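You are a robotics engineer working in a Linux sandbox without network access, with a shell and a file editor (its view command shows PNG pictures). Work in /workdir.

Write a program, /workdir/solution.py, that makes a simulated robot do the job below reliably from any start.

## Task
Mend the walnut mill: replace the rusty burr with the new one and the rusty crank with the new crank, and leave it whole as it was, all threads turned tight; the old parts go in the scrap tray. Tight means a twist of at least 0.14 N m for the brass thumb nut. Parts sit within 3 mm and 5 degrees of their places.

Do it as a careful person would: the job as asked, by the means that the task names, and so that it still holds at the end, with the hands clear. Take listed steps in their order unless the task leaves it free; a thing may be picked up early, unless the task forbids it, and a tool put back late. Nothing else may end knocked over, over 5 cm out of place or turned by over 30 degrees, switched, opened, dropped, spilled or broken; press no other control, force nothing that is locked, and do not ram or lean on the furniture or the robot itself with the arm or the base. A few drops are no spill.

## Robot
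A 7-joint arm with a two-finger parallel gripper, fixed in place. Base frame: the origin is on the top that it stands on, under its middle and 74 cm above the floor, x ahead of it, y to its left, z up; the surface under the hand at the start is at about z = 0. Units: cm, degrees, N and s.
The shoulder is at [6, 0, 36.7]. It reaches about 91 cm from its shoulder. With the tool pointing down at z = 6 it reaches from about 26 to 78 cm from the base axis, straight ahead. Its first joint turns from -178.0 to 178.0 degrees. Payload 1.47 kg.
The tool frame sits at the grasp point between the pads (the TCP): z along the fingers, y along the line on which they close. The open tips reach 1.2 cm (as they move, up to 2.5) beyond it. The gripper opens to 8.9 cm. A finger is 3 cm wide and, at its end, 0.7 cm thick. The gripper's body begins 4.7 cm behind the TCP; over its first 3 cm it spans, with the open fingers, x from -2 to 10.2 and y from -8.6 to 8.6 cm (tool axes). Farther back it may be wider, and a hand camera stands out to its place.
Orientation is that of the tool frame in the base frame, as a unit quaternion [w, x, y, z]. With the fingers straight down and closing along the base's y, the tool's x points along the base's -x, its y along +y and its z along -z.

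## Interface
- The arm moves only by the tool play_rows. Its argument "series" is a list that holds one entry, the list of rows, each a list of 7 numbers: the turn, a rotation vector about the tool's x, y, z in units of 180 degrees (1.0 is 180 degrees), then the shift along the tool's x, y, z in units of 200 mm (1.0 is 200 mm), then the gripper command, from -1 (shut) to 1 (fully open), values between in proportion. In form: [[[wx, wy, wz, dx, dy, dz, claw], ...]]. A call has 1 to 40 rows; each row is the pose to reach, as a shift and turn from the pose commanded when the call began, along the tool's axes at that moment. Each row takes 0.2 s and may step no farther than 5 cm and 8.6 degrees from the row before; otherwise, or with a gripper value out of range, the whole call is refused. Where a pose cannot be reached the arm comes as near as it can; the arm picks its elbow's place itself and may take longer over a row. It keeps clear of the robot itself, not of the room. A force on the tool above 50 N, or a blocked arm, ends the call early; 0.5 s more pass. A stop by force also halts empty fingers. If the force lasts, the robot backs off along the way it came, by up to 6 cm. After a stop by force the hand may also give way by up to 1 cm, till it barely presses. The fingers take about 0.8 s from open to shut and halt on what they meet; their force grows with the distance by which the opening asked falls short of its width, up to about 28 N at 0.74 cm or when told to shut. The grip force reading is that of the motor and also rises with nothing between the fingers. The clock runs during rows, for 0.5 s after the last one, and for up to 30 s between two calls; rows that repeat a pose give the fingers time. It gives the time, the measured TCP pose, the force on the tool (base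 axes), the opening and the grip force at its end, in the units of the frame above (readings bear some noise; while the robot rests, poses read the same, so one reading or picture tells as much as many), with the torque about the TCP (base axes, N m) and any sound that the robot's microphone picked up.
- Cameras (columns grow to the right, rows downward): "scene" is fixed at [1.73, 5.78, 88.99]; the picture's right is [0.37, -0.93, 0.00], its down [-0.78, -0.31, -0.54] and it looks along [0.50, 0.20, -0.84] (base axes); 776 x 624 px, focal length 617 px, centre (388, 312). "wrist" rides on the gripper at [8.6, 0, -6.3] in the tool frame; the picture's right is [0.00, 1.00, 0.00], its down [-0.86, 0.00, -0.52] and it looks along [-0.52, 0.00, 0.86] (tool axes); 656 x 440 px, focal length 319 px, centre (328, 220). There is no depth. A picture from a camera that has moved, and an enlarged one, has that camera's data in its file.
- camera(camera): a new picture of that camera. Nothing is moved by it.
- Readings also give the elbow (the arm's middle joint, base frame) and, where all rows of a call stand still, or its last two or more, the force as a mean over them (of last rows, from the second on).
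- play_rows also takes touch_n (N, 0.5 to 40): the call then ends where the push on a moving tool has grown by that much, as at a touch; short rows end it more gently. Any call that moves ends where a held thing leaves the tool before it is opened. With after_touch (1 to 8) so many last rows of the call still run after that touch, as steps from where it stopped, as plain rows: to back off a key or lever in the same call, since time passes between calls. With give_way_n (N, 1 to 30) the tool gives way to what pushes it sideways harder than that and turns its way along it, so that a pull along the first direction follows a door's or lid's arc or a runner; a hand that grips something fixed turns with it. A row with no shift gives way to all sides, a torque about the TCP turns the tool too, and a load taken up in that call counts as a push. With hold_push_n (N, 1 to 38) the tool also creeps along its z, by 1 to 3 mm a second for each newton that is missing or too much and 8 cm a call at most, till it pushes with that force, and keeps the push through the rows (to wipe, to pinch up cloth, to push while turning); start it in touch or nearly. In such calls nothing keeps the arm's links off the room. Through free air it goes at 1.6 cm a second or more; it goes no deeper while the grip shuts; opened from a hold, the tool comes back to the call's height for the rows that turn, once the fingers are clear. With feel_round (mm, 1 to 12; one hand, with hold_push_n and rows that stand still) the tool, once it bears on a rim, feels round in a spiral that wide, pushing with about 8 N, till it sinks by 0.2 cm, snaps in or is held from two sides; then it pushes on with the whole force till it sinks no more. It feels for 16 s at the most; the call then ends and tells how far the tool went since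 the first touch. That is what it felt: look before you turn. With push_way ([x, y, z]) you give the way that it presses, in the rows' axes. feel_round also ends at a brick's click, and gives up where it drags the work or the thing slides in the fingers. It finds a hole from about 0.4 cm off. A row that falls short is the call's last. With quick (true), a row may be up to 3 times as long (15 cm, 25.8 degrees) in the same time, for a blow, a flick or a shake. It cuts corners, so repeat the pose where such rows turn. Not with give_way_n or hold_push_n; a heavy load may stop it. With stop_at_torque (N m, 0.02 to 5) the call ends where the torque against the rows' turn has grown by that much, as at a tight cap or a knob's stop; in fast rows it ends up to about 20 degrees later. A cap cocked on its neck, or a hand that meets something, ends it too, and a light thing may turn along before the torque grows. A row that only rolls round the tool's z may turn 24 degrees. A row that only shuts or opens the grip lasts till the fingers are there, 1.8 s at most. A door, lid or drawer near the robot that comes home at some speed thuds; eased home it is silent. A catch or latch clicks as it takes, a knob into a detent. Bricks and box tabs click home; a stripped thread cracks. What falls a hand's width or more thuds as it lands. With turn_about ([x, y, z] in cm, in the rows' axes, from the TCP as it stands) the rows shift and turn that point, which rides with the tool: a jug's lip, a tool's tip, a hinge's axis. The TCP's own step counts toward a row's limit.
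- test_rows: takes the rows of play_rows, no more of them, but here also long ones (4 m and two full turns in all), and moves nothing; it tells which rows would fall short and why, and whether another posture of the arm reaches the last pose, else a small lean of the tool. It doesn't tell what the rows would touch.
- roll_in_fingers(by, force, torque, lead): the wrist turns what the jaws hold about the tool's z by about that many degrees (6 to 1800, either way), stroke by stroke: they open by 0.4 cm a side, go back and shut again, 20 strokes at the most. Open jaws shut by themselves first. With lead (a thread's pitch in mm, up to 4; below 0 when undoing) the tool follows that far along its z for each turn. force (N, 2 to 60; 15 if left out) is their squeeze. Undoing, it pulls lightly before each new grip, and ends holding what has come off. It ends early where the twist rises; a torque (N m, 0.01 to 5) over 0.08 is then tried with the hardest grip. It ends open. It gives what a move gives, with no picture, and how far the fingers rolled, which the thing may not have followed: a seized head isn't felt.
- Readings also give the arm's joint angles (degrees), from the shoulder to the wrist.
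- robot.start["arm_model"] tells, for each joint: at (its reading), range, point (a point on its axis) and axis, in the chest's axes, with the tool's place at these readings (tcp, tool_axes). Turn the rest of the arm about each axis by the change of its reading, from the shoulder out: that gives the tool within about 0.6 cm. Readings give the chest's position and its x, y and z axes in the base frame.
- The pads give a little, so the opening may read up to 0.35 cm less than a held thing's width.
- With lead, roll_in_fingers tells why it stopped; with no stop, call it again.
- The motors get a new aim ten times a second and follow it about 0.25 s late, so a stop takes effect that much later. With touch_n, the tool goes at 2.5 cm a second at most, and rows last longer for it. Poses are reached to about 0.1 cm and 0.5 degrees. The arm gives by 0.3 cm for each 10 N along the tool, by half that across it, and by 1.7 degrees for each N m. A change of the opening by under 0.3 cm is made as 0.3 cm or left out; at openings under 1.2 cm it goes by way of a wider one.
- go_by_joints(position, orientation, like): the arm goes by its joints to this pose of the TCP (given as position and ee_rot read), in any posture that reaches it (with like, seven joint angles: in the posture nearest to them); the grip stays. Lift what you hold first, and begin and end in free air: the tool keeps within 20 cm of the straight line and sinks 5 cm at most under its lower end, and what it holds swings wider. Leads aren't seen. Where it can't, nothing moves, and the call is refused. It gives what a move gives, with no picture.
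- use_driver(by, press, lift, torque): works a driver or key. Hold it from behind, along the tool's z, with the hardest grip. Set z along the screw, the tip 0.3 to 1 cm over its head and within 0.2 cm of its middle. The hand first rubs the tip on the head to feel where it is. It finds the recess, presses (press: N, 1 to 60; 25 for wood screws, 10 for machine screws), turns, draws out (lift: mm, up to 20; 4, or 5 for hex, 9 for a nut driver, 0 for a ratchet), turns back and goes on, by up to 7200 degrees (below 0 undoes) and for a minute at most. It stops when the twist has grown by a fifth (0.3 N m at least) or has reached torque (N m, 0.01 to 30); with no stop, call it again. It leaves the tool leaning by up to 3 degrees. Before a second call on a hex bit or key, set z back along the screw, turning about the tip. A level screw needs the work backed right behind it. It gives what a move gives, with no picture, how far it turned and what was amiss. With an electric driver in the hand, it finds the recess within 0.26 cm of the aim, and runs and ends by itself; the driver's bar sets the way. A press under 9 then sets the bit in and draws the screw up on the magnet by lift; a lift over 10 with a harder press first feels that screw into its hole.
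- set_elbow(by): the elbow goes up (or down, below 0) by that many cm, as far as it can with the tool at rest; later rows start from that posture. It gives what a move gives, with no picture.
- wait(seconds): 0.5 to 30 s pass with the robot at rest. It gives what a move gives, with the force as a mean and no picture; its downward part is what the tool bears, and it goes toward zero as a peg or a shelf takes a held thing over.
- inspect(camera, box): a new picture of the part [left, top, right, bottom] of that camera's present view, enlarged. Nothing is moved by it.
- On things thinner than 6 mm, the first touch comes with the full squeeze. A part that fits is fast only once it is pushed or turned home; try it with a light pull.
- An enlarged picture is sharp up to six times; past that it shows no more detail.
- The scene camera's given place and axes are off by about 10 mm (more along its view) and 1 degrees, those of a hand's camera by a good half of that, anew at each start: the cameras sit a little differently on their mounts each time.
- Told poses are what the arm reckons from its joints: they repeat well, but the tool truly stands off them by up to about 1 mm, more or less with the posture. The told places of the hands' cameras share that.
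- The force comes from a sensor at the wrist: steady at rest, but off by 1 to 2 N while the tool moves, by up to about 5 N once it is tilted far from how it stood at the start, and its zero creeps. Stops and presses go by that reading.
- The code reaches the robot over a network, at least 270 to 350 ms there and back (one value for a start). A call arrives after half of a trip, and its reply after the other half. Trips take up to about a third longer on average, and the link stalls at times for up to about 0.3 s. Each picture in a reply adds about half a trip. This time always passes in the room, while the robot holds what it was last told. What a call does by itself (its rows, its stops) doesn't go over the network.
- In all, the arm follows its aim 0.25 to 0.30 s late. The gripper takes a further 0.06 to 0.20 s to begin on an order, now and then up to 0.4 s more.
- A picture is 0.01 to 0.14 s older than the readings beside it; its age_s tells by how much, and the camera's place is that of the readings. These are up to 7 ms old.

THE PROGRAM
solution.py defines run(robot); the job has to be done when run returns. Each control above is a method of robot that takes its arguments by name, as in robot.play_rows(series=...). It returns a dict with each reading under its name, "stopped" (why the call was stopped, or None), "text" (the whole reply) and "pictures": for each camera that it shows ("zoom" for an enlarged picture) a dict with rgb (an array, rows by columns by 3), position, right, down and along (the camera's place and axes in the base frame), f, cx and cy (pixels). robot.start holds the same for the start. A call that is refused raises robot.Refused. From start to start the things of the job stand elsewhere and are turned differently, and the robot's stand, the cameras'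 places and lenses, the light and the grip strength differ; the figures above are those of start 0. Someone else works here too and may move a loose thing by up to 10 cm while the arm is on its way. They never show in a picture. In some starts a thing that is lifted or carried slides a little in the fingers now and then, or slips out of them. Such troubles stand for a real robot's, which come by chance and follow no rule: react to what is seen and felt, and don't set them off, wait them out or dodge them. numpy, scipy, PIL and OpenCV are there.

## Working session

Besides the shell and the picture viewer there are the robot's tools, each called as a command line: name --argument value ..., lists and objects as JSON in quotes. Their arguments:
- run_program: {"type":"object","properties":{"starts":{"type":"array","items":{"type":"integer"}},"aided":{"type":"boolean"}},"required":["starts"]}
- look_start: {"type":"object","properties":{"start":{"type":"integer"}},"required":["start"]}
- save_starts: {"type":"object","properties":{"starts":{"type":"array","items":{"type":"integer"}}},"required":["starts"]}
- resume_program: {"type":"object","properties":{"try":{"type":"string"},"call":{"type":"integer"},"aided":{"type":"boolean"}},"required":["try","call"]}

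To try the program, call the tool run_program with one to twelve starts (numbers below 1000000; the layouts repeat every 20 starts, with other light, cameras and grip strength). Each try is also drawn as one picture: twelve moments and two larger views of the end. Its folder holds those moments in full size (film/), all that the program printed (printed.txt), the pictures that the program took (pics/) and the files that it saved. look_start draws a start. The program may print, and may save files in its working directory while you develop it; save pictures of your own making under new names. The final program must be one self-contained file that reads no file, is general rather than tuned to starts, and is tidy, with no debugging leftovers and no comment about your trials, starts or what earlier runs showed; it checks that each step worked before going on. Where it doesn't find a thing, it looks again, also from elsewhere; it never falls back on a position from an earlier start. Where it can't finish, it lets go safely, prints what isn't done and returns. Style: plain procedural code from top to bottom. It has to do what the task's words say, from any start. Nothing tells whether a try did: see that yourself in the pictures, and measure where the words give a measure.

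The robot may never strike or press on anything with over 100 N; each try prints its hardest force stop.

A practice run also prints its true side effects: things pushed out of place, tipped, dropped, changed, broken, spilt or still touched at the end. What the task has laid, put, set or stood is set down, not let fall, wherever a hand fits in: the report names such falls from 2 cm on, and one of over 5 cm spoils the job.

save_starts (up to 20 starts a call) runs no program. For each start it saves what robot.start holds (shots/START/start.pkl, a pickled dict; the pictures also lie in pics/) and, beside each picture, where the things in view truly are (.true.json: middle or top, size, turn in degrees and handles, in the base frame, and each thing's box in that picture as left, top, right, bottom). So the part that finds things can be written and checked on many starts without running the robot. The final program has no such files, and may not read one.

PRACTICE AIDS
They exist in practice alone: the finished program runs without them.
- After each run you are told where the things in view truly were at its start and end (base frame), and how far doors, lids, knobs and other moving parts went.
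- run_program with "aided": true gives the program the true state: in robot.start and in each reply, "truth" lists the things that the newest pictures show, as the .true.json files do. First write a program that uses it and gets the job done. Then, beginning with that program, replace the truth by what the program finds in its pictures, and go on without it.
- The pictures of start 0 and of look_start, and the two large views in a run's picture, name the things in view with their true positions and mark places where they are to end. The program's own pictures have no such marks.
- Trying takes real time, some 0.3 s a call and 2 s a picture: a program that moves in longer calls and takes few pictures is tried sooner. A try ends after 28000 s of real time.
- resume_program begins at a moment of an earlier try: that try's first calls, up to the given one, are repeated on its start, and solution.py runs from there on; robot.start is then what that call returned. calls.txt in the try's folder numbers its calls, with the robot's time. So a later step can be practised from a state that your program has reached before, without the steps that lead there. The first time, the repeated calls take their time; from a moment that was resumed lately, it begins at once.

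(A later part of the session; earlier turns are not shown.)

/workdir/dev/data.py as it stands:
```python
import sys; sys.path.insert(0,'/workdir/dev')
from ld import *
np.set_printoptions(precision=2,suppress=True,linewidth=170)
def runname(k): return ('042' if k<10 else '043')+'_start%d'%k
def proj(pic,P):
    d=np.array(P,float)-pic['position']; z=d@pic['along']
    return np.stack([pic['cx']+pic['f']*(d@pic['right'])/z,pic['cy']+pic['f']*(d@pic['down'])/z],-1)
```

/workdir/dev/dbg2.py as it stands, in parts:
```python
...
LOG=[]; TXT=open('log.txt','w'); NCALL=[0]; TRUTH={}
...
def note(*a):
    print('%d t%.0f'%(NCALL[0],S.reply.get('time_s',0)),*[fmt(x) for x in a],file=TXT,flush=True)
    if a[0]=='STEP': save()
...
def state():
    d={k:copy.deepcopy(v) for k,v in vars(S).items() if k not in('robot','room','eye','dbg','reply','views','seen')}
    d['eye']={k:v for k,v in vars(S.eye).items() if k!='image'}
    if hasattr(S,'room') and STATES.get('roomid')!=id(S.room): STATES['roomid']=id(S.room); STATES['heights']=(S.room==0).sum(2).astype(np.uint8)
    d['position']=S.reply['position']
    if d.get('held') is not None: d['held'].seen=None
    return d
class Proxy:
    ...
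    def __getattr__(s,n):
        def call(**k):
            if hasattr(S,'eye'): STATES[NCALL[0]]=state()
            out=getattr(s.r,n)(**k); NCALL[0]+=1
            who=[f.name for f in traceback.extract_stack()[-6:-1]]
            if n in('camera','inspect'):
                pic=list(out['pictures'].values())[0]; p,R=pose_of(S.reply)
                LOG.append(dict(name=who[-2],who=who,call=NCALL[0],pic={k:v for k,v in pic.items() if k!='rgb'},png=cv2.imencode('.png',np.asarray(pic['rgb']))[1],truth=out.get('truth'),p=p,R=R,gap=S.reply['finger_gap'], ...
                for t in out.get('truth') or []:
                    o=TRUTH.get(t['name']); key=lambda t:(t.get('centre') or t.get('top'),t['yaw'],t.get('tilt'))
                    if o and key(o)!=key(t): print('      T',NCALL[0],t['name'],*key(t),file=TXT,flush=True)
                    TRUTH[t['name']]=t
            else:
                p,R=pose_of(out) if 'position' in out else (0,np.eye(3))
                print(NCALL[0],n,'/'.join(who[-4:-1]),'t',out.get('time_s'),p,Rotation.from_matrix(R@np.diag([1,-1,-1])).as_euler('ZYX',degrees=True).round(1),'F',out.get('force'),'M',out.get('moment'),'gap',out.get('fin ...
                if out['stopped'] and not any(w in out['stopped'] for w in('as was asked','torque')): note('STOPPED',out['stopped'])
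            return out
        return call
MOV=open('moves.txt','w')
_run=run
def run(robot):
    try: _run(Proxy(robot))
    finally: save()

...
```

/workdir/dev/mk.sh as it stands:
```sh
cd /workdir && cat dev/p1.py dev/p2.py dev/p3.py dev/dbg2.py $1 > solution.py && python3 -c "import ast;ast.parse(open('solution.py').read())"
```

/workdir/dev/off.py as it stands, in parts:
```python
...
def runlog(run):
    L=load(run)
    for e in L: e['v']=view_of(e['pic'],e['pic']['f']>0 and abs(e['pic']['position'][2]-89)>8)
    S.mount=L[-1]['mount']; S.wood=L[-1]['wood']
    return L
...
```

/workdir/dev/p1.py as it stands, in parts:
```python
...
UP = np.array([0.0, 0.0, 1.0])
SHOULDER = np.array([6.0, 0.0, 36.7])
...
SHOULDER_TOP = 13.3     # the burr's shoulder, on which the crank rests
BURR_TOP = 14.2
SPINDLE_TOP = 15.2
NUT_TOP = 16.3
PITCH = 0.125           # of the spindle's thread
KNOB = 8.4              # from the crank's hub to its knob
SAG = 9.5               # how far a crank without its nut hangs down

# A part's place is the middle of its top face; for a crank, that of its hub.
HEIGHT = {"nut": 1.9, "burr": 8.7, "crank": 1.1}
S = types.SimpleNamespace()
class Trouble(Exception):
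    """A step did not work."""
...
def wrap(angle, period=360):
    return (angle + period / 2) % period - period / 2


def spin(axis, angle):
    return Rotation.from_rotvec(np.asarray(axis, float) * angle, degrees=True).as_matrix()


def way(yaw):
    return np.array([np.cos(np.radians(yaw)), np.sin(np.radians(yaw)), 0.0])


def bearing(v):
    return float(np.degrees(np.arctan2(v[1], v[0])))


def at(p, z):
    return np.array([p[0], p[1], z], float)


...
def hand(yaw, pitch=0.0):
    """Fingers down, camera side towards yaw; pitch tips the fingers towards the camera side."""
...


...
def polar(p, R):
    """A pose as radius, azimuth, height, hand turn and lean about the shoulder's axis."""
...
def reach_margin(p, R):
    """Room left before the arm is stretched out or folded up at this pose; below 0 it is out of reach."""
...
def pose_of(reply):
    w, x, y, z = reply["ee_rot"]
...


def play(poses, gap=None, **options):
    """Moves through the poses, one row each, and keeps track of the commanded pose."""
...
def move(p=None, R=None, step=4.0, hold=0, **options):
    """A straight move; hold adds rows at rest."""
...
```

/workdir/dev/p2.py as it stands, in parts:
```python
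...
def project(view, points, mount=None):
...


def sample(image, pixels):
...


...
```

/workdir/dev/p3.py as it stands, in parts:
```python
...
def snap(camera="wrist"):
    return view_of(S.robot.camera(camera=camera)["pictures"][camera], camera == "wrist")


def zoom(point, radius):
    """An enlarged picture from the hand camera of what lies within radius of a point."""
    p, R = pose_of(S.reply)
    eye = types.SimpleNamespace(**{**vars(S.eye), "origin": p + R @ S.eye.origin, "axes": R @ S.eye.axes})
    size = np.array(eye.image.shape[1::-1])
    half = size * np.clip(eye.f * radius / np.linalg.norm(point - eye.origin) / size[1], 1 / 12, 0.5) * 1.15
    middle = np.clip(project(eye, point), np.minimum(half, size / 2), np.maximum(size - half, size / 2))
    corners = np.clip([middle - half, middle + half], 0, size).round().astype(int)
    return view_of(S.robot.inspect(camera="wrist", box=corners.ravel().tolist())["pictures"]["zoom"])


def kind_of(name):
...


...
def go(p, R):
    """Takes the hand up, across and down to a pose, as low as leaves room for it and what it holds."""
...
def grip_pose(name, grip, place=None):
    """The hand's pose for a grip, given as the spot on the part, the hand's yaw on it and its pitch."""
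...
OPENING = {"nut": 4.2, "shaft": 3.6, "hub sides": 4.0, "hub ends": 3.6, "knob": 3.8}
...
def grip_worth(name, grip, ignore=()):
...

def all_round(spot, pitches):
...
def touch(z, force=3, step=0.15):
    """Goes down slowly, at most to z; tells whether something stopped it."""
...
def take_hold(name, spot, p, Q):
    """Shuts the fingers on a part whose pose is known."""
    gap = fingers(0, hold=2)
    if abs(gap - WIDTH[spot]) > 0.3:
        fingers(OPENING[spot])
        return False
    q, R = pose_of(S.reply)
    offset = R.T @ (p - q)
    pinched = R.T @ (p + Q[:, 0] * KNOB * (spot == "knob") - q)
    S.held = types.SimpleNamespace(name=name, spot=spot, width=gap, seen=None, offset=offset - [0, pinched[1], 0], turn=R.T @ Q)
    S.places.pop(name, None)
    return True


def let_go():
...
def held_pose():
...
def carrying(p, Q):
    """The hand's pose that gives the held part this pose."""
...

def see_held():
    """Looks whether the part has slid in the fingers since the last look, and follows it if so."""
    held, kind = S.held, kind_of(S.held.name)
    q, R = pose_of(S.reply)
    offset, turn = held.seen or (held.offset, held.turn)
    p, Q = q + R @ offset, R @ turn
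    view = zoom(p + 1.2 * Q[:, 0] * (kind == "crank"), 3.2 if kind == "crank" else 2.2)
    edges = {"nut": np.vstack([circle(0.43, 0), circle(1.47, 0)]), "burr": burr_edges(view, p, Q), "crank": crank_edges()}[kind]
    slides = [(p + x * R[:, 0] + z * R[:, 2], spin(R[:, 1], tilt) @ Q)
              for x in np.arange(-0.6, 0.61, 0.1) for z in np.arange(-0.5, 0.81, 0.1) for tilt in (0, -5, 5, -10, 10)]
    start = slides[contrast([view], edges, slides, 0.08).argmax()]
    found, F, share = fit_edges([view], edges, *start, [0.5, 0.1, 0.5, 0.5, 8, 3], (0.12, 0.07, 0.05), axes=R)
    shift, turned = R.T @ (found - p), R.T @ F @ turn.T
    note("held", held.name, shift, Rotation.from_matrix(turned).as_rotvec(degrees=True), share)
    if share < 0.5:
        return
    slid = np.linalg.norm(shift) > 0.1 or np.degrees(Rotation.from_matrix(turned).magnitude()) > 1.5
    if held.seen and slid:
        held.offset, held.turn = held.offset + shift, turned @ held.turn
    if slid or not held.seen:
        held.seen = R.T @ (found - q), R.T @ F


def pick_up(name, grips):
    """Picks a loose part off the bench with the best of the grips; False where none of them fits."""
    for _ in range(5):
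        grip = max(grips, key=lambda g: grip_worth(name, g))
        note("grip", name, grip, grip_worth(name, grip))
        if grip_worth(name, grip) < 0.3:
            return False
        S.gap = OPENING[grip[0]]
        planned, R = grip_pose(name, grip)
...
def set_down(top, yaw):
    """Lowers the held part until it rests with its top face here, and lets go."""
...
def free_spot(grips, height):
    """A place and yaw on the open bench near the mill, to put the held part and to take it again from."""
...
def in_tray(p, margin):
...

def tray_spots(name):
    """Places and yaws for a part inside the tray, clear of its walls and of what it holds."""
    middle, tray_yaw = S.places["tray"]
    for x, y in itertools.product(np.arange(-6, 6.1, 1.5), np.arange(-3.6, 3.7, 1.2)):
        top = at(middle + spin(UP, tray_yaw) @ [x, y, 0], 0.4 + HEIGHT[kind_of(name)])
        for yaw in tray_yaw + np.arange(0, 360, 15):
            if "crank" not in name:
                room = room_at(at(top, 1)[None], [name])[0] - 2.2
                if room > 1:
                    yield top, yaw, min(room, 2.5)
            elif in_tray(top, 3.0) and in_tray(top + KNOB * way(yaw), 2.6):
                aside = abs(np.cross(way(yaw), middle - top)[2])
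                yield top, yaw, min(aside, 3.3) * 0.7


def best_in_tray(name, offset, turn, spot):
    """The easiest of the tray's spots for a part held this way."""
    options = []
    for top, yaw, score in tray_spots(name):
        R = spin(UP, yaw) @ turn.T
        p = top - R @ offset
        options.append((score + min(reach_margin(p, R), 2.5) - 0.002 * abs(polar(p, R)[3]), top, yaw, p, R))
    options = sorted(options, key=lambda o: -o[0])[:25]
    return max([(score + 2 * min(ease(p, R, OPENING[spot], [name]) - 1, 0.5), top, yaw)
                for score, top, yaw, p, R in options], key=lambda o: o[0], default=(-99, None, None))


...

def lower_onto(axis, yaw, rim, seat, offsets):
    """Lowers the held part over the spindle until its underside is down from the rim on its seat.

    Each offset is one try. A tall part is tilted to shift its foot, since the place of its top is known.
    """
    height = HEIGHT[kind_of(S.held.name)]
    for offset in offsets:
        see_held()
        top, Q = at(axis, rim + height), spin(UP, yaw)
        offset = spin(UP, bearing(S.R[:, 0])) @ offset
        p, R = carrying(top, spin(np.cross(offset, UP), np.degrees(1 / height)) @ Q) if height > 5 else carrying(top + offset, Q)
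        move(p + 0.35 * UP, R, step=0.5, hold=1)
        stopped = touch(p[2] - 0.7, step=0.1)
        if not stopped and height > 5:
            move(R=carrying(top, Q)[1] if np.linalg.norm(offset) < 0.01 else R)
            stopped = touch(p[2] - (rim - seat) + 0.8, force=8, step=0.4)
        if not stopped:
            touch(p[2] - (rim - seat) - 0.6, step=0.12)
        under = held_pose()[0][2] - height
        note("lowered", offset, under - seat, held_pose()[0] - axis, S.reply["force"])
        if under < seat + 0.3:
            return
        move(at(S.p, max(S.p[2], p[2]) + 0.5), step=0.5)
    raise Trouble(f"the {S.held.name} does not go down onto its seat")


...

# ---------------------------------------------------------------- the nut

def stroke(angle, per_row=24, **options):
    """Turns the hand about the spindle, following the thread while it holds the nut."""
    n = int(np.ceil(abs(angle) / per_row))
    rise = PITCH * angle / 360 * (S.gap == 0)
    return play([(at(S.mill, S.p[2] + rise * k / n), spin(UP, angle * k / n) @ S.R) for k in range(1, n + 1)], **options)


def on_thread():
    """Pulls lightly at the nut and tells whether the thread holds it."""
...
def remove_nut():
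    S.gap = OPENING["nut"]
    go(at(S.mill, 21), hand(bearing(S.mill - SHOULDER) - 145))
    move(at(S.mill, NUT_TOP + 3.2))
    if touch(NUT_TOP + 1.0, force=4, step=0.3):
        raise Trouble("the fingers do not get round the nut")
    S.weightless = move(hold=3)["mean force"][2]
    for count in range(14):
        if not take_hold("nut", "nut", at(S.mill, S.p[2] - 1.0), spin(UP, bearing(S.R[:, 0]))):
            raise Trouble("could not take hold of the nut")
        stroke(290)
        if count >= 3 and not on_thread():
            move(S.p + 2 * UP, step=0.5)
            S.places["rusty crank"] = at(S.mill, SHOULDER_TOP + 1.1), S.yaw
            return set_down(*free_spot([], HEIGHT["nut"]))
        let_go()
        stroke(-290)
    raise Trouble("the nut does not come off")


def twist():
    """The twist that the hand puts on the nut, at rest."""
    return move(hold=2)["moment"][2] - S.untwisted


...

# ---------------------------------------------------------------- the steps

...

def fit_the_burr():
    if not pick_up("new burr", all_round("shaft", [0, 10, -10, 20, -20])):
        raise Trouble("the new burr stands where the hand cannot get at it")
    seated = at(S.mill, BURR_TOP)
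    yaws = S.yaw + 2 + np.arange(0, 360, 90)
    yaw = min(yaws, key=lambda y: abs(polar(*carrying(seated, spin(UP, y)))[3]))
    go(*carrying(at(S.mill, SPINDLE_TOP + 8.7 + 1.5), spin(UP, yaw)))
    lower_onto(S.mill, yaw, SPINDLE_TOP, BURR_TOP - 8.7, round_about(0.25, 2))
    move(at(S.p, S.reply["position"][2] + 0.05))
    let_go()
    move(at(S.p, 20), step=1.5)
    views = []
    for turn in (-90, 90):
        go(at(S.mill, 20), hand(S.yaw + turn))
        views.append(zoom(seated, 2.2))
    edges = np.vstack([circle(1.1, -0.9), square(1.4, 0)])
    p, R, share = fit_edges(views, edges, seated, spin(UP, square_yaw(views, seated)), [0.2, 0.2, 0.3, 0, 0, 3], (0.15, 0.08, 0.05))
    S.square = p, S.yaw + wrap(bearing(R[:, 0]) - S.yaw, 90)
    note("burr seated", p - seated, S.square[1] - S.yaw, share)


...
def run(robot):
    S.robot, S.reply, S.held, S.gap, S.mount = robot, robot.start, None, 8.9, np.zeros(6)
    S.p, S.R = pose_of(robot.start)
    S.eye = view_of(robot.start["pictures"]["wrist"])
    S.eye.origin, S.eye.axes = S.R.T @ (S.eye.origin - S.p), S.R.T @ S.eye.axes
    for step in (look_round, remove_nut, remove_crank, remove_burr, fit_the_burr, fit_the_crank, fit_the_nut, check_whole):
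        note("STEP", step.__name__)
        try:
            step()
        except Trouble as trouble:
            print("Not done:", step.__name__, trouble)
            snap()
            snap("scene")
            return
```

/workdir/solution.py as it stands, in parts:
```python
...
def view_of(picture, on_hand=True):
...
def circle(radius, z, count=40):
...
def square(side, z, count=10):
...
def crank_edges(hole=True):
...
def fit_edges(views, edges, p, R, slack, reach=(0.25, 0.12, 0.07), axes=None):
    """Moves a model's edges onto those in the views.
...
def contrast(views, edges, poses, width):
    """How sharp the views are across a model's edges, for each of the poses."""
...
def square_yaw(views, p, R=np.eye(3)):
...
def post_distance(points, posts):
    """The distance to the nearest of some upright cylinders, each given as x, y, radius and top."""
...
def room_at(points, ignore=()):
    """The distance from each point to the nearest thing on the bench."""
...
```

```bash
cd /workdir; grep -v "^      T" runs/049_start10/log.txt; cat runs/049_start10/printed.txt
```

```text
227 t504 zero [0.12, -0.01, 0.03]
228 t508 stop stopped in row 11: the torque grew by the amount asked; the commanded pose is now the measured one [0.09, 0.06, -0.11] 59.75
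229 t508 a ([37.2, 13.7, 15.5], -141.0, 2) ([40.4, 16.3, 9.9], 45.0, 0) ([40.3, 16.3, 15.3], 50.0, 0)
231 t511 0 [0.0, 0.0, 0.22] [-2.6, -3.3, 1.6] 57.39 56.75
233 t513 1 [-0.03, -0.01, 0.25] [-2.6, -3.3, 1.5] 54.51 53.75
235 t516 2 [-0.02, 0.01, 0.25] [-3.0, -3.0, 1.6] 51.44 50.75
237 t518 3 [-0.08, -0.07, 0.3] [-3.1, -1.1, 1.1] 48.67 47.75
238 t518 b ([37.2, 13.7, 15.5], -142.0, 2) ([40.4, 16.3, 9.9], 45.0, 0) ([40.3, 16.3, 15.3], 40.0, 0)
241 t522 c ([37.2, 13.7, 15.5], -142.0, 2) ([40.4, 16.3, 9.9], 45.0, 0) ([40.3, 16.3, 15.3], 40.0, 0)
244 t528 grip 2.39 [-0.1, -0.4, 0.2]
245 t528 d ([37.2, 13.7, 15.5], -142.0, 2) ([40.4, 16.3, 9.9], 45.0, 0) ([40.3, 16.3, 15.3], 40.0, 0)
246 t530 -140.00 [-0.28  0.01  0.24]
247 t530 e ([37.2, 13.6, 15.5], -140.0, 2) ([40.4, 16.3, 9.9], 45.0, 0) ([40.3, 16.3, 15.3], 40.0, 0)
248 t532 -138.00 [ 0.2  -0.37  0.52]
249 t532 e ([37.3, 13.5, 15.5], -138.0, 2) ([40.4, 16.3, 9.9], 45.0, 0) ([40.3, 16.3, 15.3], 40.0, 0)
250 t534 -136.00 [ 0.42 -0.74  0.47]
251 t534 e ([37.4, 13.4, 15.5], -136.0, 2) ([40.4, 16.3, 9.9], 45.0, 0) ([40.3, 16.3, 15.3], 40.0, 0)
252 t536 -134.00 [ 0.3  -0.09  0.09]
253 t536 e ([37.5, 13.3, 15.5], -134.0, 2) ([40.4, 16.3, 9.9], 45.0, 0) ([40.3, 16.3, 15.3], 40.0, 0)
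254 t538 -132.00 [ 0.07 -0.78  0.27]
255 t538 e ([37.6, 13.2, 15.5], -132.0, 2) ([40.4, 16.3, 9.9], 45.0, 0) ([40.3, 16.3, 15.3], 40.0, 0)
256 t540 -130.00 [0.74 0.08 0.32]
257 t540 e ([37.8, 13.1, 15.5], -130.0, 2) ([40.4, 16.3, 9.9], 45.0, 0) ([40.3, 16.3, 15.3], 40.0, 0)
260 t543 f ([37.8, 13.1, 15.5], -129.0, 2) ([40.4, 16.3, 9.9], 45.0, 0) ([40.3, 16.3, 15.3], 40.0, 0)
264 t550 zero [0.06, 0.01, 0.0]
266 t553 0 [0.03, 0.02, 0.32] [0.2, -0.5, 0.4] 25.07 24.31
269 t556 g ([37.8, 13.1, 15.5], -129.0, 2) ([40.4, 16.3, 9.9], 45.0, 0) ([40.3, 16.3, 15.3], 40.0, 0)
```

```bash
cd /workdir/dev; cat > t1.py <<'E'
from off import *
def face(e,held):
    p=e['p']+e['R']@held['offset']; R=e['R']; Q=R@held['turn']
    side=R[:,1]; ahead=np.cross(side,Q[:,2])*-1
    x,y=np.mgrid[-2:2:0.025,-2:2:0.025]
    img=sample(e['v'].image,project(e['v'],p+x[...,None]*ahead+y[...,None]*side))
    g=np.sqrt(sum(ndimage.gaussian_gradient_magnitude(img[...,c],1.5)**2 for c in range(3)))
    return np.minimum(g,0.12).astype(np.float32)
ims=[]
for run in ['045_start10','045_start12','046_start10','046_start2','046_start5','046_start9','046_start18']:
    L=runlog(run); ref=None
    for e in L:
        if e['name']!='see_held': continue
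        h=e['held']
        if h['seen'] is None: ref=h; f0=face(e,h); first=True; continue
        f=face(e,ref); m={'nut':48,'new burr':52,'new crank':36}[h['name']]
        sc=cv2.matchTemplate(f,f0[m:-m,m:-m],cv2.TM_CCOEFF_NORMED); i=np.unravel_index(sc.argmax(),sc.shape)
        if first: print(run,h['name'],(np.array(i)-m)*0.025,round(float(sc.max()),2)); ims+= [f0,f]
        first=False
cv2.imwrite('m1.png',np.vstack([np.hstack(ims[k:k+8]) for k in range(0,len(ims)-7,8)])/0.12*255)
E
python3 t1.py
```

```text
Traceback (most recent call last):
  File "/workdir/dev/t1.py", line 15, in <module>
    if h['seen'] is None: ref=h; f0=face(e,h); first=True; continue
       ~^^^^^^^^
KeyError: 'seen'
```

View /workdir/dev/m1.png

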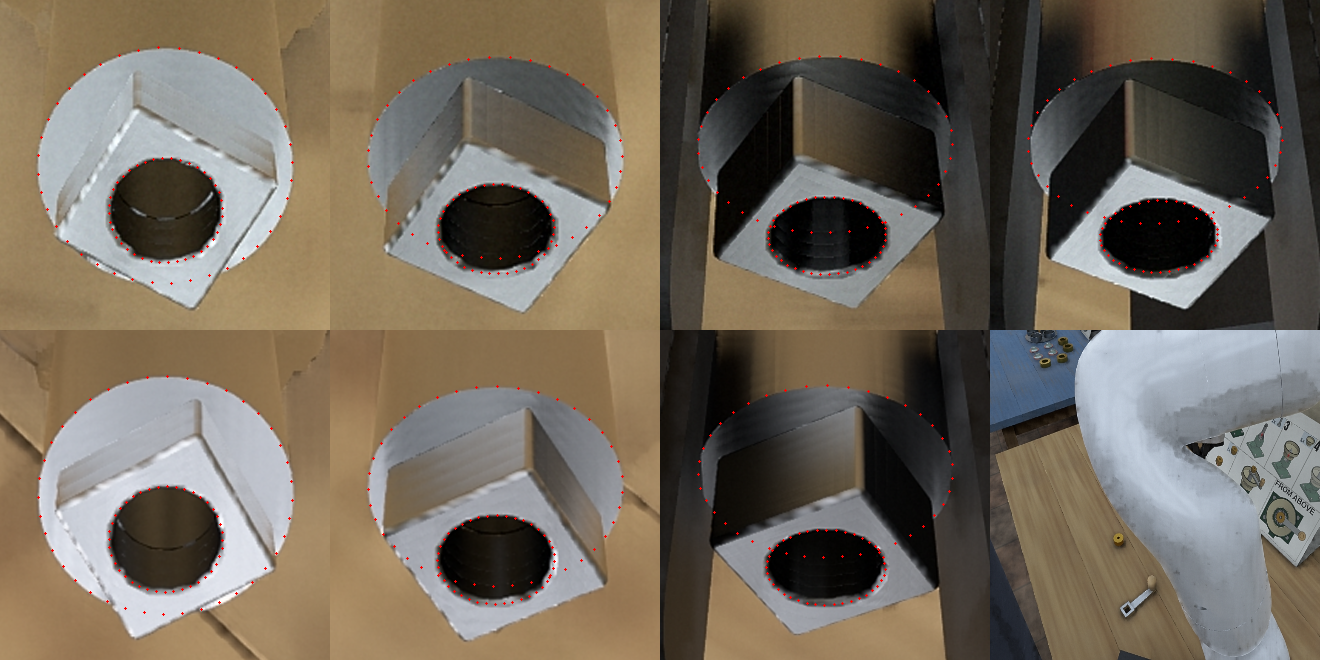

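```bash
cd /workdir/dev; sed -i "s/'045_start10','045_start12',//" t1.py; python3 t1.py
```

```text
046_start10 new burr [ 0.03 -0.05] 0.74
046_start10 new crank [0.03 0.03] 0.84
046_start10 nut [-0.05 -0.1 ] 0.92
046_start2 new burr [0.03 0.05] 0.82
046_start2 new crank [-0.08  0.12] 0.82
046_start2 nut [0.08 0.1 ] 0.92
046_start5 new burr [-0.03  0.03] 0.77
046_start5 new crank [-0.03  0.05] 0.84
046_start5 nut [0.1  0.08] 0.96
046_start9 new burr [-0.08  0.03] 0.75
046_start9 new crank [-0.03  0.  ] 0.84
046_start9 nut [-0.03 -0.08] 0.95
046_start18 new burr [ 0.15 -0.03] 0.8
046_start18 new crank [0.03 0.  ] 0.86
046_start18 nut [-0.05  0.08] 0.92[ WARN:0@3.056] global loadsave.cpp:1063 imwrite_ Unsupported depth image for selected encoder is fallbacked to CV_8U.
```

View /workdir/dev/m1.png

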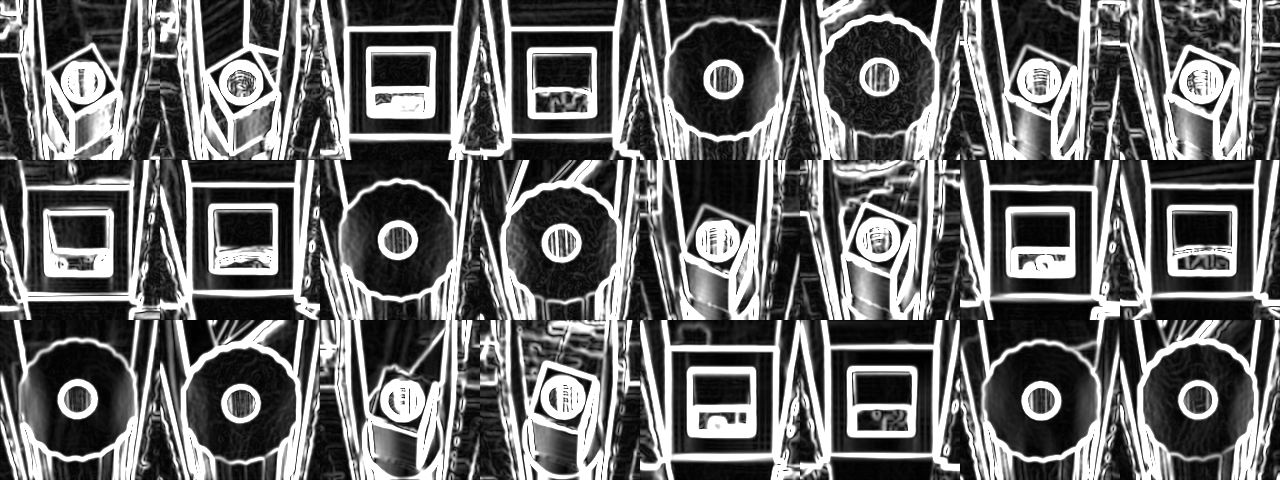

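```bash
cd /workdir/dev; cat > t2.py <<'E'
from off import *
np.set_printoptions(precision=3,suppress=True,linewidth=200)
L=runlog('046_start10'); A0=None
for e in L[:-1]:
    v=e['v']; o=e['R'].T@(v.origin-e['p']); A=e['R'].T@v.axes
    if A0 is None: A0=A
    print(e['call'],e['name'],o,Rotation.from_matrix(A0.T@A).as_rotvec(degrees=True),round(v.f,1),v.centre,e['pic'].get('age_s'),v.image.shape)
print(L[20]['pic'].keys(),L[20]['pic']['position'],L[20]['pic']['right'])
E
python3 t2.py | tail -32
```

```text
15 survey [ 8.579  0.07  -6.251] [ 0.153 -0.122  0.015] 319.4 [327.5 219.5] 0.036 (440, 656, 3)
18 look_round [ 8.595  0.06  -6.234] [ 0.463 -0.035 -0.06 ] 1069.1 [330.8 411.9] 0.042 (440, 656, 3)
19 look_round [ 8.604  0.064 -6.264] [ 0.5   -0.033 -0.052] 319.4 [327.5 219.5] 0.042 (440, 656, 3)
21 look_round [ 8.585  0.085 -6.257] [ 0.389 -0.055 -0.042] 1161.6 [-163.4  425. ] 0.029 (440, 656, 3)
23 look_round [ 8.64   0.032 -6.254] [ 0.351  0.036 -0.011] 1161.6 [829.3 421.3] 0.031 (440, 656, 3)
25 look_round [ 8.56  -0.013 -6.299] [0.283 0.023 0.126] 1072.9 [329.2 402.6] 0.023 (440, 656, 3)
26 look_round [ 8.558  0.001 -6.299] [0.286 0.007 0.166] 319.4 [327.5 219.5] 0.046 (440, 656, 3)
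28 look_round [ 8.609 -0.06  -6.257] [ 0.163  0.042 -0.057] 935.5 [327.5 143.4] 0.029 (440, 656, 3)
30 look_round [ 8.609  0.036 -6.28 ] [ 0.331  0.047 -0.135] 935.5 [324.6 146.3] 0.033 (440, 656, 3)
32 look_round [ 8.669 -0.013 -6.28 ] [ 0.347 -0.075 -0.11 ] 931.3 [329.  149.5] 0.022 (440, 656, 3)
34 look_round [ 8.623 -0.078 -6.258] [ 0.297  0.013 -0.105] 1069.1 [330.8 405.3] 0.025 (440, 656, 3)
35 look_round [ 8.612 -0.087 -6.248] [ 0.3    0.028 -0.105] 319.4 [327.5 219.5] 0.027 (440, 656, 3)
92 remove_crank [ 8.61   0.048 -6.263] [ 0.356  0.026 -0.025] 717.1 [327.5 219.5] 0.031 (440, 656, 3)
100 check_tray [ 8.547  0.033 -6.147] [ 0.29  -0.002 -0.106] 319.4 [327.5 219.5] 0.025 (440, 656, 3)
113 check_tray [ 8.564  0.023 -6.181] [0.313 0.071 0.013] 319.4 [327.5 219.5] 0.039 (440, 656, 3)
120 look_closely [ 8.561  0.042 -6.252] [ 0.365 -0.013 -0.006] 1544.5 [329.9 405.7] 0.03 (440, 656, 3)
122 look_closely [ 8.508  0.002 -6.206] [0.442 0.014 0.011] 961.2 [324.5  57. ] 0.017 (440, 656, 3)
126 see_held [ 8.595  0.08  -6.252] [ 0.379 -0.024 -0.005] 918.6 [ 314.6 -132.8] 0.035 (440, 656, 3)
129 see_held [ 8.626  0.042 -6.235] [ 0.307 -0.083 -0.1  ] 930.8 [ 307.1 -134.5] 0.045 (440, 656, 3)
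139 fit_the_burr [ 8.571 -0.024 -6.291] [ 0.287 -0.095  0.037] 1277.7 [317.5 127.5] 0.032 (440, 656, 3)
141 fit_the_burr [ 8.686  0.039 -6.276] [ 0.417 -0.081 -0.007] 1285.6 [321.5 124.9] 0.038 (440, 656, 3)
143 look_closely [ 8.663 -0.06  -6.293] [ 0.372 -0.064 -0.092] 799.8 [244.9 343.4] 0.018 (440, 656, 3)
145 look_closely [ 8.653  0.007 -6.266] [ 0.416 -0.108 -0.02 ] 514.8 [239.7 175.2] 0.04 (440, 656, 3)
150 see_held [ 8.681  0.006 -6.263] [ 0.318 -0.078 -0.07 ] 715.2 [250.3  38.1] 0.02 (440, 656, 3)
153 see_held [ 8.651  0.047 -6.236] [ 0.367 -0.041 -0.024] 739.7 [249.9  34.2] 0.036 (440, 656, 3)
163 fit_the_crank [ 8.678  0.041 -6.269] [ 0.322  0.019 -0.033] 583.2 [226.2 183.9] 0.021 (440, 656, 3)
165 look_closely [ 8.577  0.098 -6.27 ] [ 0.395 -0.106  0.143] 1309.7 [323.4 401.9] 0.046 (440, 656, 3)
167 look_closely [ 8.563  0.066 -6.26 ] [ 0.406 -0.009 -0.016] 817.2 [319.8 117.2] 0.046 (440, 656, 3)
171 see_held [ 8.596  0.078 -6.244] [ 0.321 -0.057 -0.007] 976.0 [315.3 -89.1] 0.038 (440, 656, 3)
175 see_held [ 8.568 -0.053 -6.25 ] [ 0.256  0.016 -0.141] 979.2 [309.1 -91.6] 0.033 (440, 656, 3)
281 run [ 8.554 -0.056 -6.27 ] [ 0.336 -0.108  0.026] 319.4 [327.5 219.5] 0.034 (440, 656, 3)
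dict_keys(['position', 'right', 'down', 'along', 'f', 'cx', 'cy', 'age_s', 'rgb']) [29.88 35.36 28.05] [ 0.868 -0.497 -0.001]
```

```bash
cd /workdir; cp dev/p3.py dev/p3_old1.py; python3 - <<'E'
s=open('dev/p3.py').read()
def sub(a,b,new):
    global s
    i=s.index(a); j=s.index(b,i); s=s[:i]+new+s[j:]
s=s.replace('''    return view_of(S.robot.camera(camera=camera)["pictures"][camera], camera == "wrist")''','''    S.reply = S.robot.camera(camera=camera)
    return view_of(S.reply["pictures"][camera], camera == "wrist")''')
s=s.replace('''    return view_of(S.robot.inspect(camera="wrist", box=corners.ravel().tolist())["pictures"]["zoom"])''','''    S.reply = S.robot.inspect(camera="wrist", box=corners.ravel().tolist())
    return view_of(S.reply["pictures"]["zoom"])''')
s=s.replace("width=gap, seen=None, offset","width=gap, offset")
sub('def see_held():','def pick_up(','''def held_face():
    """The edges on the held part's top face, as the hand camera sees them now."""
    view = zoom(held_pose()[0], 2.4)
    p, Q = held_pose()
    side = pose_of(S.reply)[1][:, 1]
    x, y = np.mgrid[-2:2:0.025, -2:2:0.025, :1][:2]
    face = sample(view.image, project(view, p + x * np.cross(Q[:, 2], side) + y * side))
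    return np.minimum(np.linalg.norm(ndimage.gaussian_gradient_magnitude(face, (1.5, 1.5, 0)), axis=2), 0.12)


def has_slid():
    """Tells whether the held part has moved in the fingers since it was gripped."""
    rim = 36 if "crank" in S.held.name else 50
    scores = cv2.matchTemplate(held_face(), S.held.face[rim:-rim, rim:-rim], cv2.TM_CCOEFF_NORMED)
    shift = (np.array(np.unravel_index(scores.argmax(), scores.shape)) - rim) * 0.025
    note("slid", S.held.name, shift, float(scores.max()))
    return abs(shift[0]) > 0.17


''')
s=s.replace('''            see_held()
            move(S.p + 2 * UP, step=0.5)''','''            S.held.face = held_face()
            move(S.p + 2 * UP, step=0.5)''')
s=s.replace('''    x, y = np.mgrid[-2:2:0.025, -2:2:0.025, :1][:2]
''','''    x, y = np.mgrid[-2:2:0.025, -2:2:0.025][..., None]
''')
sub('def tray_spots(','def best_in_tray(','''def tray_spots(name):
    """Places and yaws for a part inside the tray, each with the room that it leaves for the burr."""
    middle, tray_yaw = S.places["tray"]
    grid = np.array([[x, y, 0] for x in np.arange(-6, 6.1, 1) for y in np.arange(-3.6, 3.7, 0.9)])
    tops = at(middle, 0.4 + HEIGHT[kind_of(name)]) + grid @ spin(UP, tray_yaw).T
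    room = room_at(tops * [1, 1, 0] + UP, [name]) - 2.2
    if "burr" in name:
        return [(top, yaw, min(r, 2.5)) for top, r in zip(tops, room) if r > 0.5 for yaw in range(0, 360, 15)]
    reach = np.array([reach_margin(at(top, 9), hand(bearing(top - SHOULDER), 24)) for top in tops])
    spots = []
    for top, yaw in itertools.product(tops[::2], tray_yaw + np.arange(0, 360, 15)):
        if in_tray(top, 2.7) and in_tray(top + KNOB * way(yaw), 2.2):
            posts = [(*(top + r * way(yaw))[:2], 1.9 - 0.07 * r, 9) for r in np.linspace(0, KNOB, 5)]
            left = np.minimum.reduce([room, reach + 0.5, post_distance(tops, posts) - 2.2]).max()
            spots.append((top, yaw, 2 * min(left, 1.8) - 1.2))
    return spots


''')
sub('def lower_onto(','# ---------------------------------------------------------------- the nut','''def lower_onto(axis, yaw, rim, seat, step):
    """Lowers the held part over the spindle, from the rim down onto its seat; tells whether it got there.

    Where it meets the rim, it is tried a step aside.
    """
    height = HEIGHT[kind_of(S.held.name)]
    aside = [step * k * way(bearing(S.R[:, 0]) + a) for k, angles in ((1, (0, 180, 90, 270)), (2, (0, 180, 90, 270))) for a in angles]
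    for offset in [np.zeros(3)] + aside:
        p, R = carrying(at(axis, rim + height) + offset, spin(UP, yaw))
        move(p + 0.35 * UP, R, step=0.5, hold=1)
        if has_slid():
            break
        stopped = touch(p[2] - 0.7, step=0.1)
        if not stopped and rim - seat > 2:
            stopped = touch(p[2] - (rim - seat) + 0.8, force=8, step=0.4)
        if not stopped:
            touch(p[2] - (rim - seat) - 0.6, step=0.12)
        under = held_pose()[0][2] - height
        note("lowered", offset, under - seat, S.reply["force"])
        if under < seat + 0.3:
            return True
        move(at(S.p, max(S.p[2], p[2]) + 0.5), step=0.5)
    move(S.p + 1.5 * UP, step=0.5)
    return False


''')
sub('def twist():','# ---------------------------------------------------------------- the steps','''def start_nut():
    """Brings the nut onto the spindle and gives it a first turn; tells whether the thread has taken it."""
    Q = spin(UP, bearing(S.mill - SHOULDER) + 145)
    p, R = carrying(at(S.mill, SPINDLE_TOP + HEIGHT["nut"]), Q)
    go(p + 2 * UP, R)
    S.weightless = move(hold=3)["mean force"][2]
    move(p + 0.6 * UP, R, step=0.5, hold=1)
    if not has_slid() and touch(p[2] - 0.7, step=0.1):
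        note("nut touches", S.p - p, S.reply["force"])
        move(at(S.p, S.reply["position"][2] - 0.08))
        stroke(-290, 12)
        if on_thread():
            return True
    move(S.p + 2 * UP, step=0.5)
    return False


def tighten():
    """Turns the nut down, stroke by stroke, until it bears the twist at rest."""
    for _ in range(16):
        top = held_pose()[0]
        let_go()
        move(at(S.mill, top[2] + 1.0), hand(bearing(S.R[:, 0])))
        stroke(145 - wrap(bearing(S.R[:, 0]) - bearing(S.mill - SHOULDER)))
        idle = move(hold=2)["moment"][2]
        if not take_hold("nut", "nut", top, np.eye(3)):
            raise Trouble("could not take hold of the nut")
        if stroke(-280, 12, stop_at_torque=0.12)["stopped"]:
            for _ in range(10):
                stroke(-2)
                twist = move(hold=2)["moment"][2] - idle
                note("twist", twist, held_pose()[0][2])
                if twist > TWIST:
                    return held_pose()[0][2]
    raise Trouble("the nut does not get tight")


def fit_the_nut():
    grips = all_round("nut", [0])
    for _ in range(5):
        if not pick_up("nut", grips):
            raise Trouble("the nut lies where the hand cannot get at it")
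        if start_nut():
            break
        set_down(*free_spot(grips, HEIGHT["nut"]))
    else:
        raise Trouble("the nut does not take the thread")
    height = tighten()
    let_go()
    move(S.p + 5 * UP, step=1.5)
    if height > NUT_TOP + 0.3:
        raise Trouble("the nut binds before it is down on the crank")


''')
s=s.replace("return set_down(*free_spot([], HEIGHT[\"nut\"]))","return set_down(*free_spot(all_round(\"nut\", [0])[::3], HEIGHT[\"nut\"]))")
s=s.replace('''    n = int(np.ceil(abs(angle) / per_row))
    rise = PITCH * angle / 360 * (S.gap == 0)
    return play([(at(S.mill, S.p[2] + rise * k / n), spin(UP, angle * k / n) @ S.R) for k in range(1, n + 1)], **options)''','''    n = int(abs(angle) / per_row) + 1
    rise = PITCH * angle / 360 * (S.gap == 0)
    return play([(S.p + rise * k / n * UP, spin(S.R[:, 2], -angle * k / n) @ S.R) for k in range(1, n + 1)], **options)''')
sub('def fit_the_burr():','def run(robot)','''def measure_square():
    """The middle and the yaw of the square on the seated burr, seen from two sides."""
    seated, views = at(S.mill, BURR_TOP), []
    for turn in (-60, 60):
        go(at(S.mill, 20), hand(bearing(S.mill - SHOULDER) + turn))
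        views.append(zoom(seated, 2.2))
    edges = np.vstack([circle(1.1, -0.9), square(1.4, 0)])
    p, R, share = fit_edges(views, edges, seated, spin(UP, square_yaw(views, seated)), [0.2, 0.2, 0.3, 0, 0, 3], (0.15, 0.08, 0.05))
    note("burr seated", p - seated, wrap(bearing(R[:, 0]) - S.yaw, 90), share)
    if share < 0.45 or abs(p[2] - BURR_TOP) > 0.3:
        raise Trouble("the new burr is not to be seen on its seat")
    return p, S.yaw + wrap(bearing(R[:, 0]) - S.yaw, 90)


def fit_the_burr():
    grips, seated = all_round("shaft", [0, 10, -10, 20, -20]), at(S.mill, BURR_TOP)
    for _ in range(5):
        if not pick_up("new burr", grips):
            raise Trouble("the new burr stands where the hand cannot get at it")
        yaw = min(S.yaw + 1 + np.arange(0, 360, 90), key=lambda y: abs(polar(*carrying(seated, spin(UP, y)))[3]))
        go(*carrying(at(S.mill, SPINDLE_TOP + HEIGHT["burr"] + 1.5), spin(UP, yaw)))
        if lower_onto(S.mill, yaw, SPINDLE_TOP, BURR_TOP - HEIGHT["burr"], 0.15):
            break
        set_down(*free_spot(grips[::15], HEIGHT["burr"]))
    else:
        raise Trouble("the new burr does not go down the spindle")
    for _ in range(4):
        move(at(S.p, S.reply["position"][2] + 0.05))
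        let_go()
        move(at(S.p, 20), step=1.5)
        S.square = measure_square()
        error = S.square[1] - S.yaw - 1
        if abs(error) < 2.2:
            return
        p, R = grip_pose("new burr", ("shaft", bearing(S.R[:, 0]), 0), (seated, 0))
        move(p, R, step=1)
        if not take_hold("new burr", "shaft", seated, np.eye(3)):
            break
        stroke(-error, 6)
    raise Trouble("the new burr does not keep its angle")


def hang_crank(yaw):
    """Lets go of the seated crank so that it rests on the hopper's rim and bears against the square."""
    pivot = at(held_pose()[0] + 1.1 * way(yaw), SHOULDER_TOP)
    offset, turn = S.held.offset, S.held.turn

    def hanging(tilt, out, up):
        Q = spin(UP, yaw) @ spin([0, 1, 0], tilt)
        R = Q @ turn.T
        return pivot + Q @ [out - 1.1, 0, 1.1] + up * UP - R @ offset, R

    play([hanging(0, 0, 0), hanging(4, 0, 0)] + [hanging(SAG, -0.1, 0)] * 4)
    let_go()
    for _ in range(3):
        # One finger presses on the arm and draws it outwards as the hand opens; the other never rubs the hub.
        move(*hanging(SAG, -0.1, -0.3), step=0.1, hold=1, gap=OPENING["hub ends"])
        play([hanging(SAG, -0.1, -0.4)] * 4, gap=4.8)
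        move(S.p + 0.7 * UP, step=0.05, hold=2)
        hub, Q = at(S.square[0], SHOULDER_TOP + 1.3), spin(UP, yaw) @ spin([0, 1, 0], SAG)
        p, R, share = fit_edges([zoom(hub + 2.5 * way(yaw), 5)], crank_edges(), hub, Q, [0.3, 0.3, 0.3, 3, 5, 5])
        note("crank hangs", p - hub, Rotation.from_matrix(R).as_euler("ZYX", degrees=True), share)
        if R[2, 0] > -np.sin(np.radians(SAG + 2)):
            break
    move(S.p + 4 * UP, step=0.5)
    S.places["new crank"] = hub, yaw


def fit_the_crank():
    ends = [("hub ends", turn, 0) for turn in (90, -90)]
    middle, yaw = S.square
    for _ in range(6):
        if pick_up("new crank", ends):
            go(*carrying(at(middle, SPINDLE_TOP + 1.1 + 1.5), spin(UP, yaw)))
            if lower_onto(middle, yaw, BURR_TOP, SHOULDER_TOP, 0.1):
                return hang_crank(yaw)
            move(S.p + 1.5 * UP, step=0.5)
        elif not pick_up("new crank", all_round("knob", [0, 10, -10, 20, -20])):
            raise Trouble("the new crank lies where the hand cannot get at it")
        set_down(*free_spot(ends, HEIGHT["crank"]))
    raise Trouble("the new crank does not go onto the burr's square")


def set_crank_straight():
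    """Tightening drags the crank round; turns it back by its knob to where the old one pointed."""
    hub, outward = at(S.mill, SHOULDER_TOP + 1.1), bearing(S.mill - SHOULDER)
    for _ in range(4):
        go(at(S.mill, 25), hand(S.yaw + 180 * (abs(wrap(S.yaw - outward)) > 90)))
        view = zoom(hub + 3 * way(S.yaw), 6)
        yaws = S.yaw + np.arange(-30, 30.1, 1)
        yaw = yaws[contrast([view], crank_edges(hole=False), [(hub, spin(UP, y)) for y in yaws], 0.08).argmax()]
        _, R, share = fit_edges([view], crank_edges(hole=False), hub, spin(UP, yaw), [0, 0.05, 0, 0, 0, 3], (0.12, 0.07))
        yaw = S.yaw + wrap(bearing(R[:, 0]) - S.yaw)
        note("end yaw", yaw - S.yaw, share)
        if share < 0.5:
            raise Trouble("the new crank is not to be seen on the mill")
        if abs(yaw - S.yaw) < 1.8:
            return
        S.places["new crank"] = hub, yaw
        grip = max(all_round("knob", [0, 15, -15, 30]), key=lambda g: grip_worth("new crank", g))
        p, R = grip_pose("new crank", grip)
        S.gap = OPENING["knob"]
        go(p + 5 * UP, R)
        if touch(p[2], force=4, step=0.3) or not take_hold("new crank", "knob", hub, spin(UP, yaw)):
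            raise Trouble("could not take hold of the new crank's knob")
        move(*grip_pose("new crank", grip, (hub, S.yaw)), step=0.2, hold=2)
        let_go()
        move(S.p + 5 * UP, step=1.5)
    raise Trouble("the new crank does not keep its angle")


''')
s=s.replace("fit_the_nut, check_whole)","fit_the_nut, set_crank_straight)")
s=s.replace('''            snap("scene")
            return
''','''            snap("scene")
            return
    move(S.p + 8 * UP)
    note("DONE")
''')
open('dev/p3.py','w').write(s)
s=open('dev/p1.py').read()
s=s.replace("SAG = 9.5               # how far a crank without its nut hangs down\n","SAG = 9.5               # how far a crank without its nut hangs down\nTWIST = 0.22            # N m for the nut, well over the 0.14 that counts as tight\n")
open('dev/p1.py','w').write(s)
s=open('dev/dbg2.py').read()
s=s.replace('''                    TRUTH[t['name']]=t
''','''                    TRUTH[t['name']]=t
                    if S.held and t['name']=={'nut':'brass thumb nut'}.get(S.held.name,S.held.name):
                        q,Q=held_pose(); c={'nut':[0,0,-0.95],'burr':[0,0,-4.35],'crank':[4.05,0,1.15]}[kind_of(S.held.name)]
                        print('      H',NCALL[0],S.held.name,R.T@(np.array(t['centre'])-q-Q@c),'tilt',t.get('tilt'),'exp %.0f'%np.degrees(np.arccos(min(1,Q[2,2]))),'yaw %.0f'%wrap(t['yaw']-bearing(Q[:,0])),file=TXT,flush=True)
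''')
s=s.replace("p,R=pose_of(S.reply)\n                LOG","p,R=pose_of(out)\n                LOG")
s=s.replace("    if d.get('held') is not None: d['held'].seen=None\n","")
s=s.replace('''            return out
        return call''','''                if S.held and n=='play_rows' and 'go' in who[-2:] and not out['stopped']: S.reply=out; s.camera(camera='wrist')
            return out
        return call''')
open('dev/dbg2.py','w').write(s)
E
sh dev/mk.sh; grep -n "see_held\|round_about\|untwisted" solution.py; python3 -m pyflakes solution.py 2>/dev/null | head
cat > dev/sm.sh <<'E'
# summary of runs: sm.sh 050
for d in /workdir/runs/$1_*; do echo "== $(basename $d) $(cat $d/printed.txt | tail -3)"; grep -E "$2" $d/log.txt | cut -c1-150; done
E
```

```text
(no output)
```

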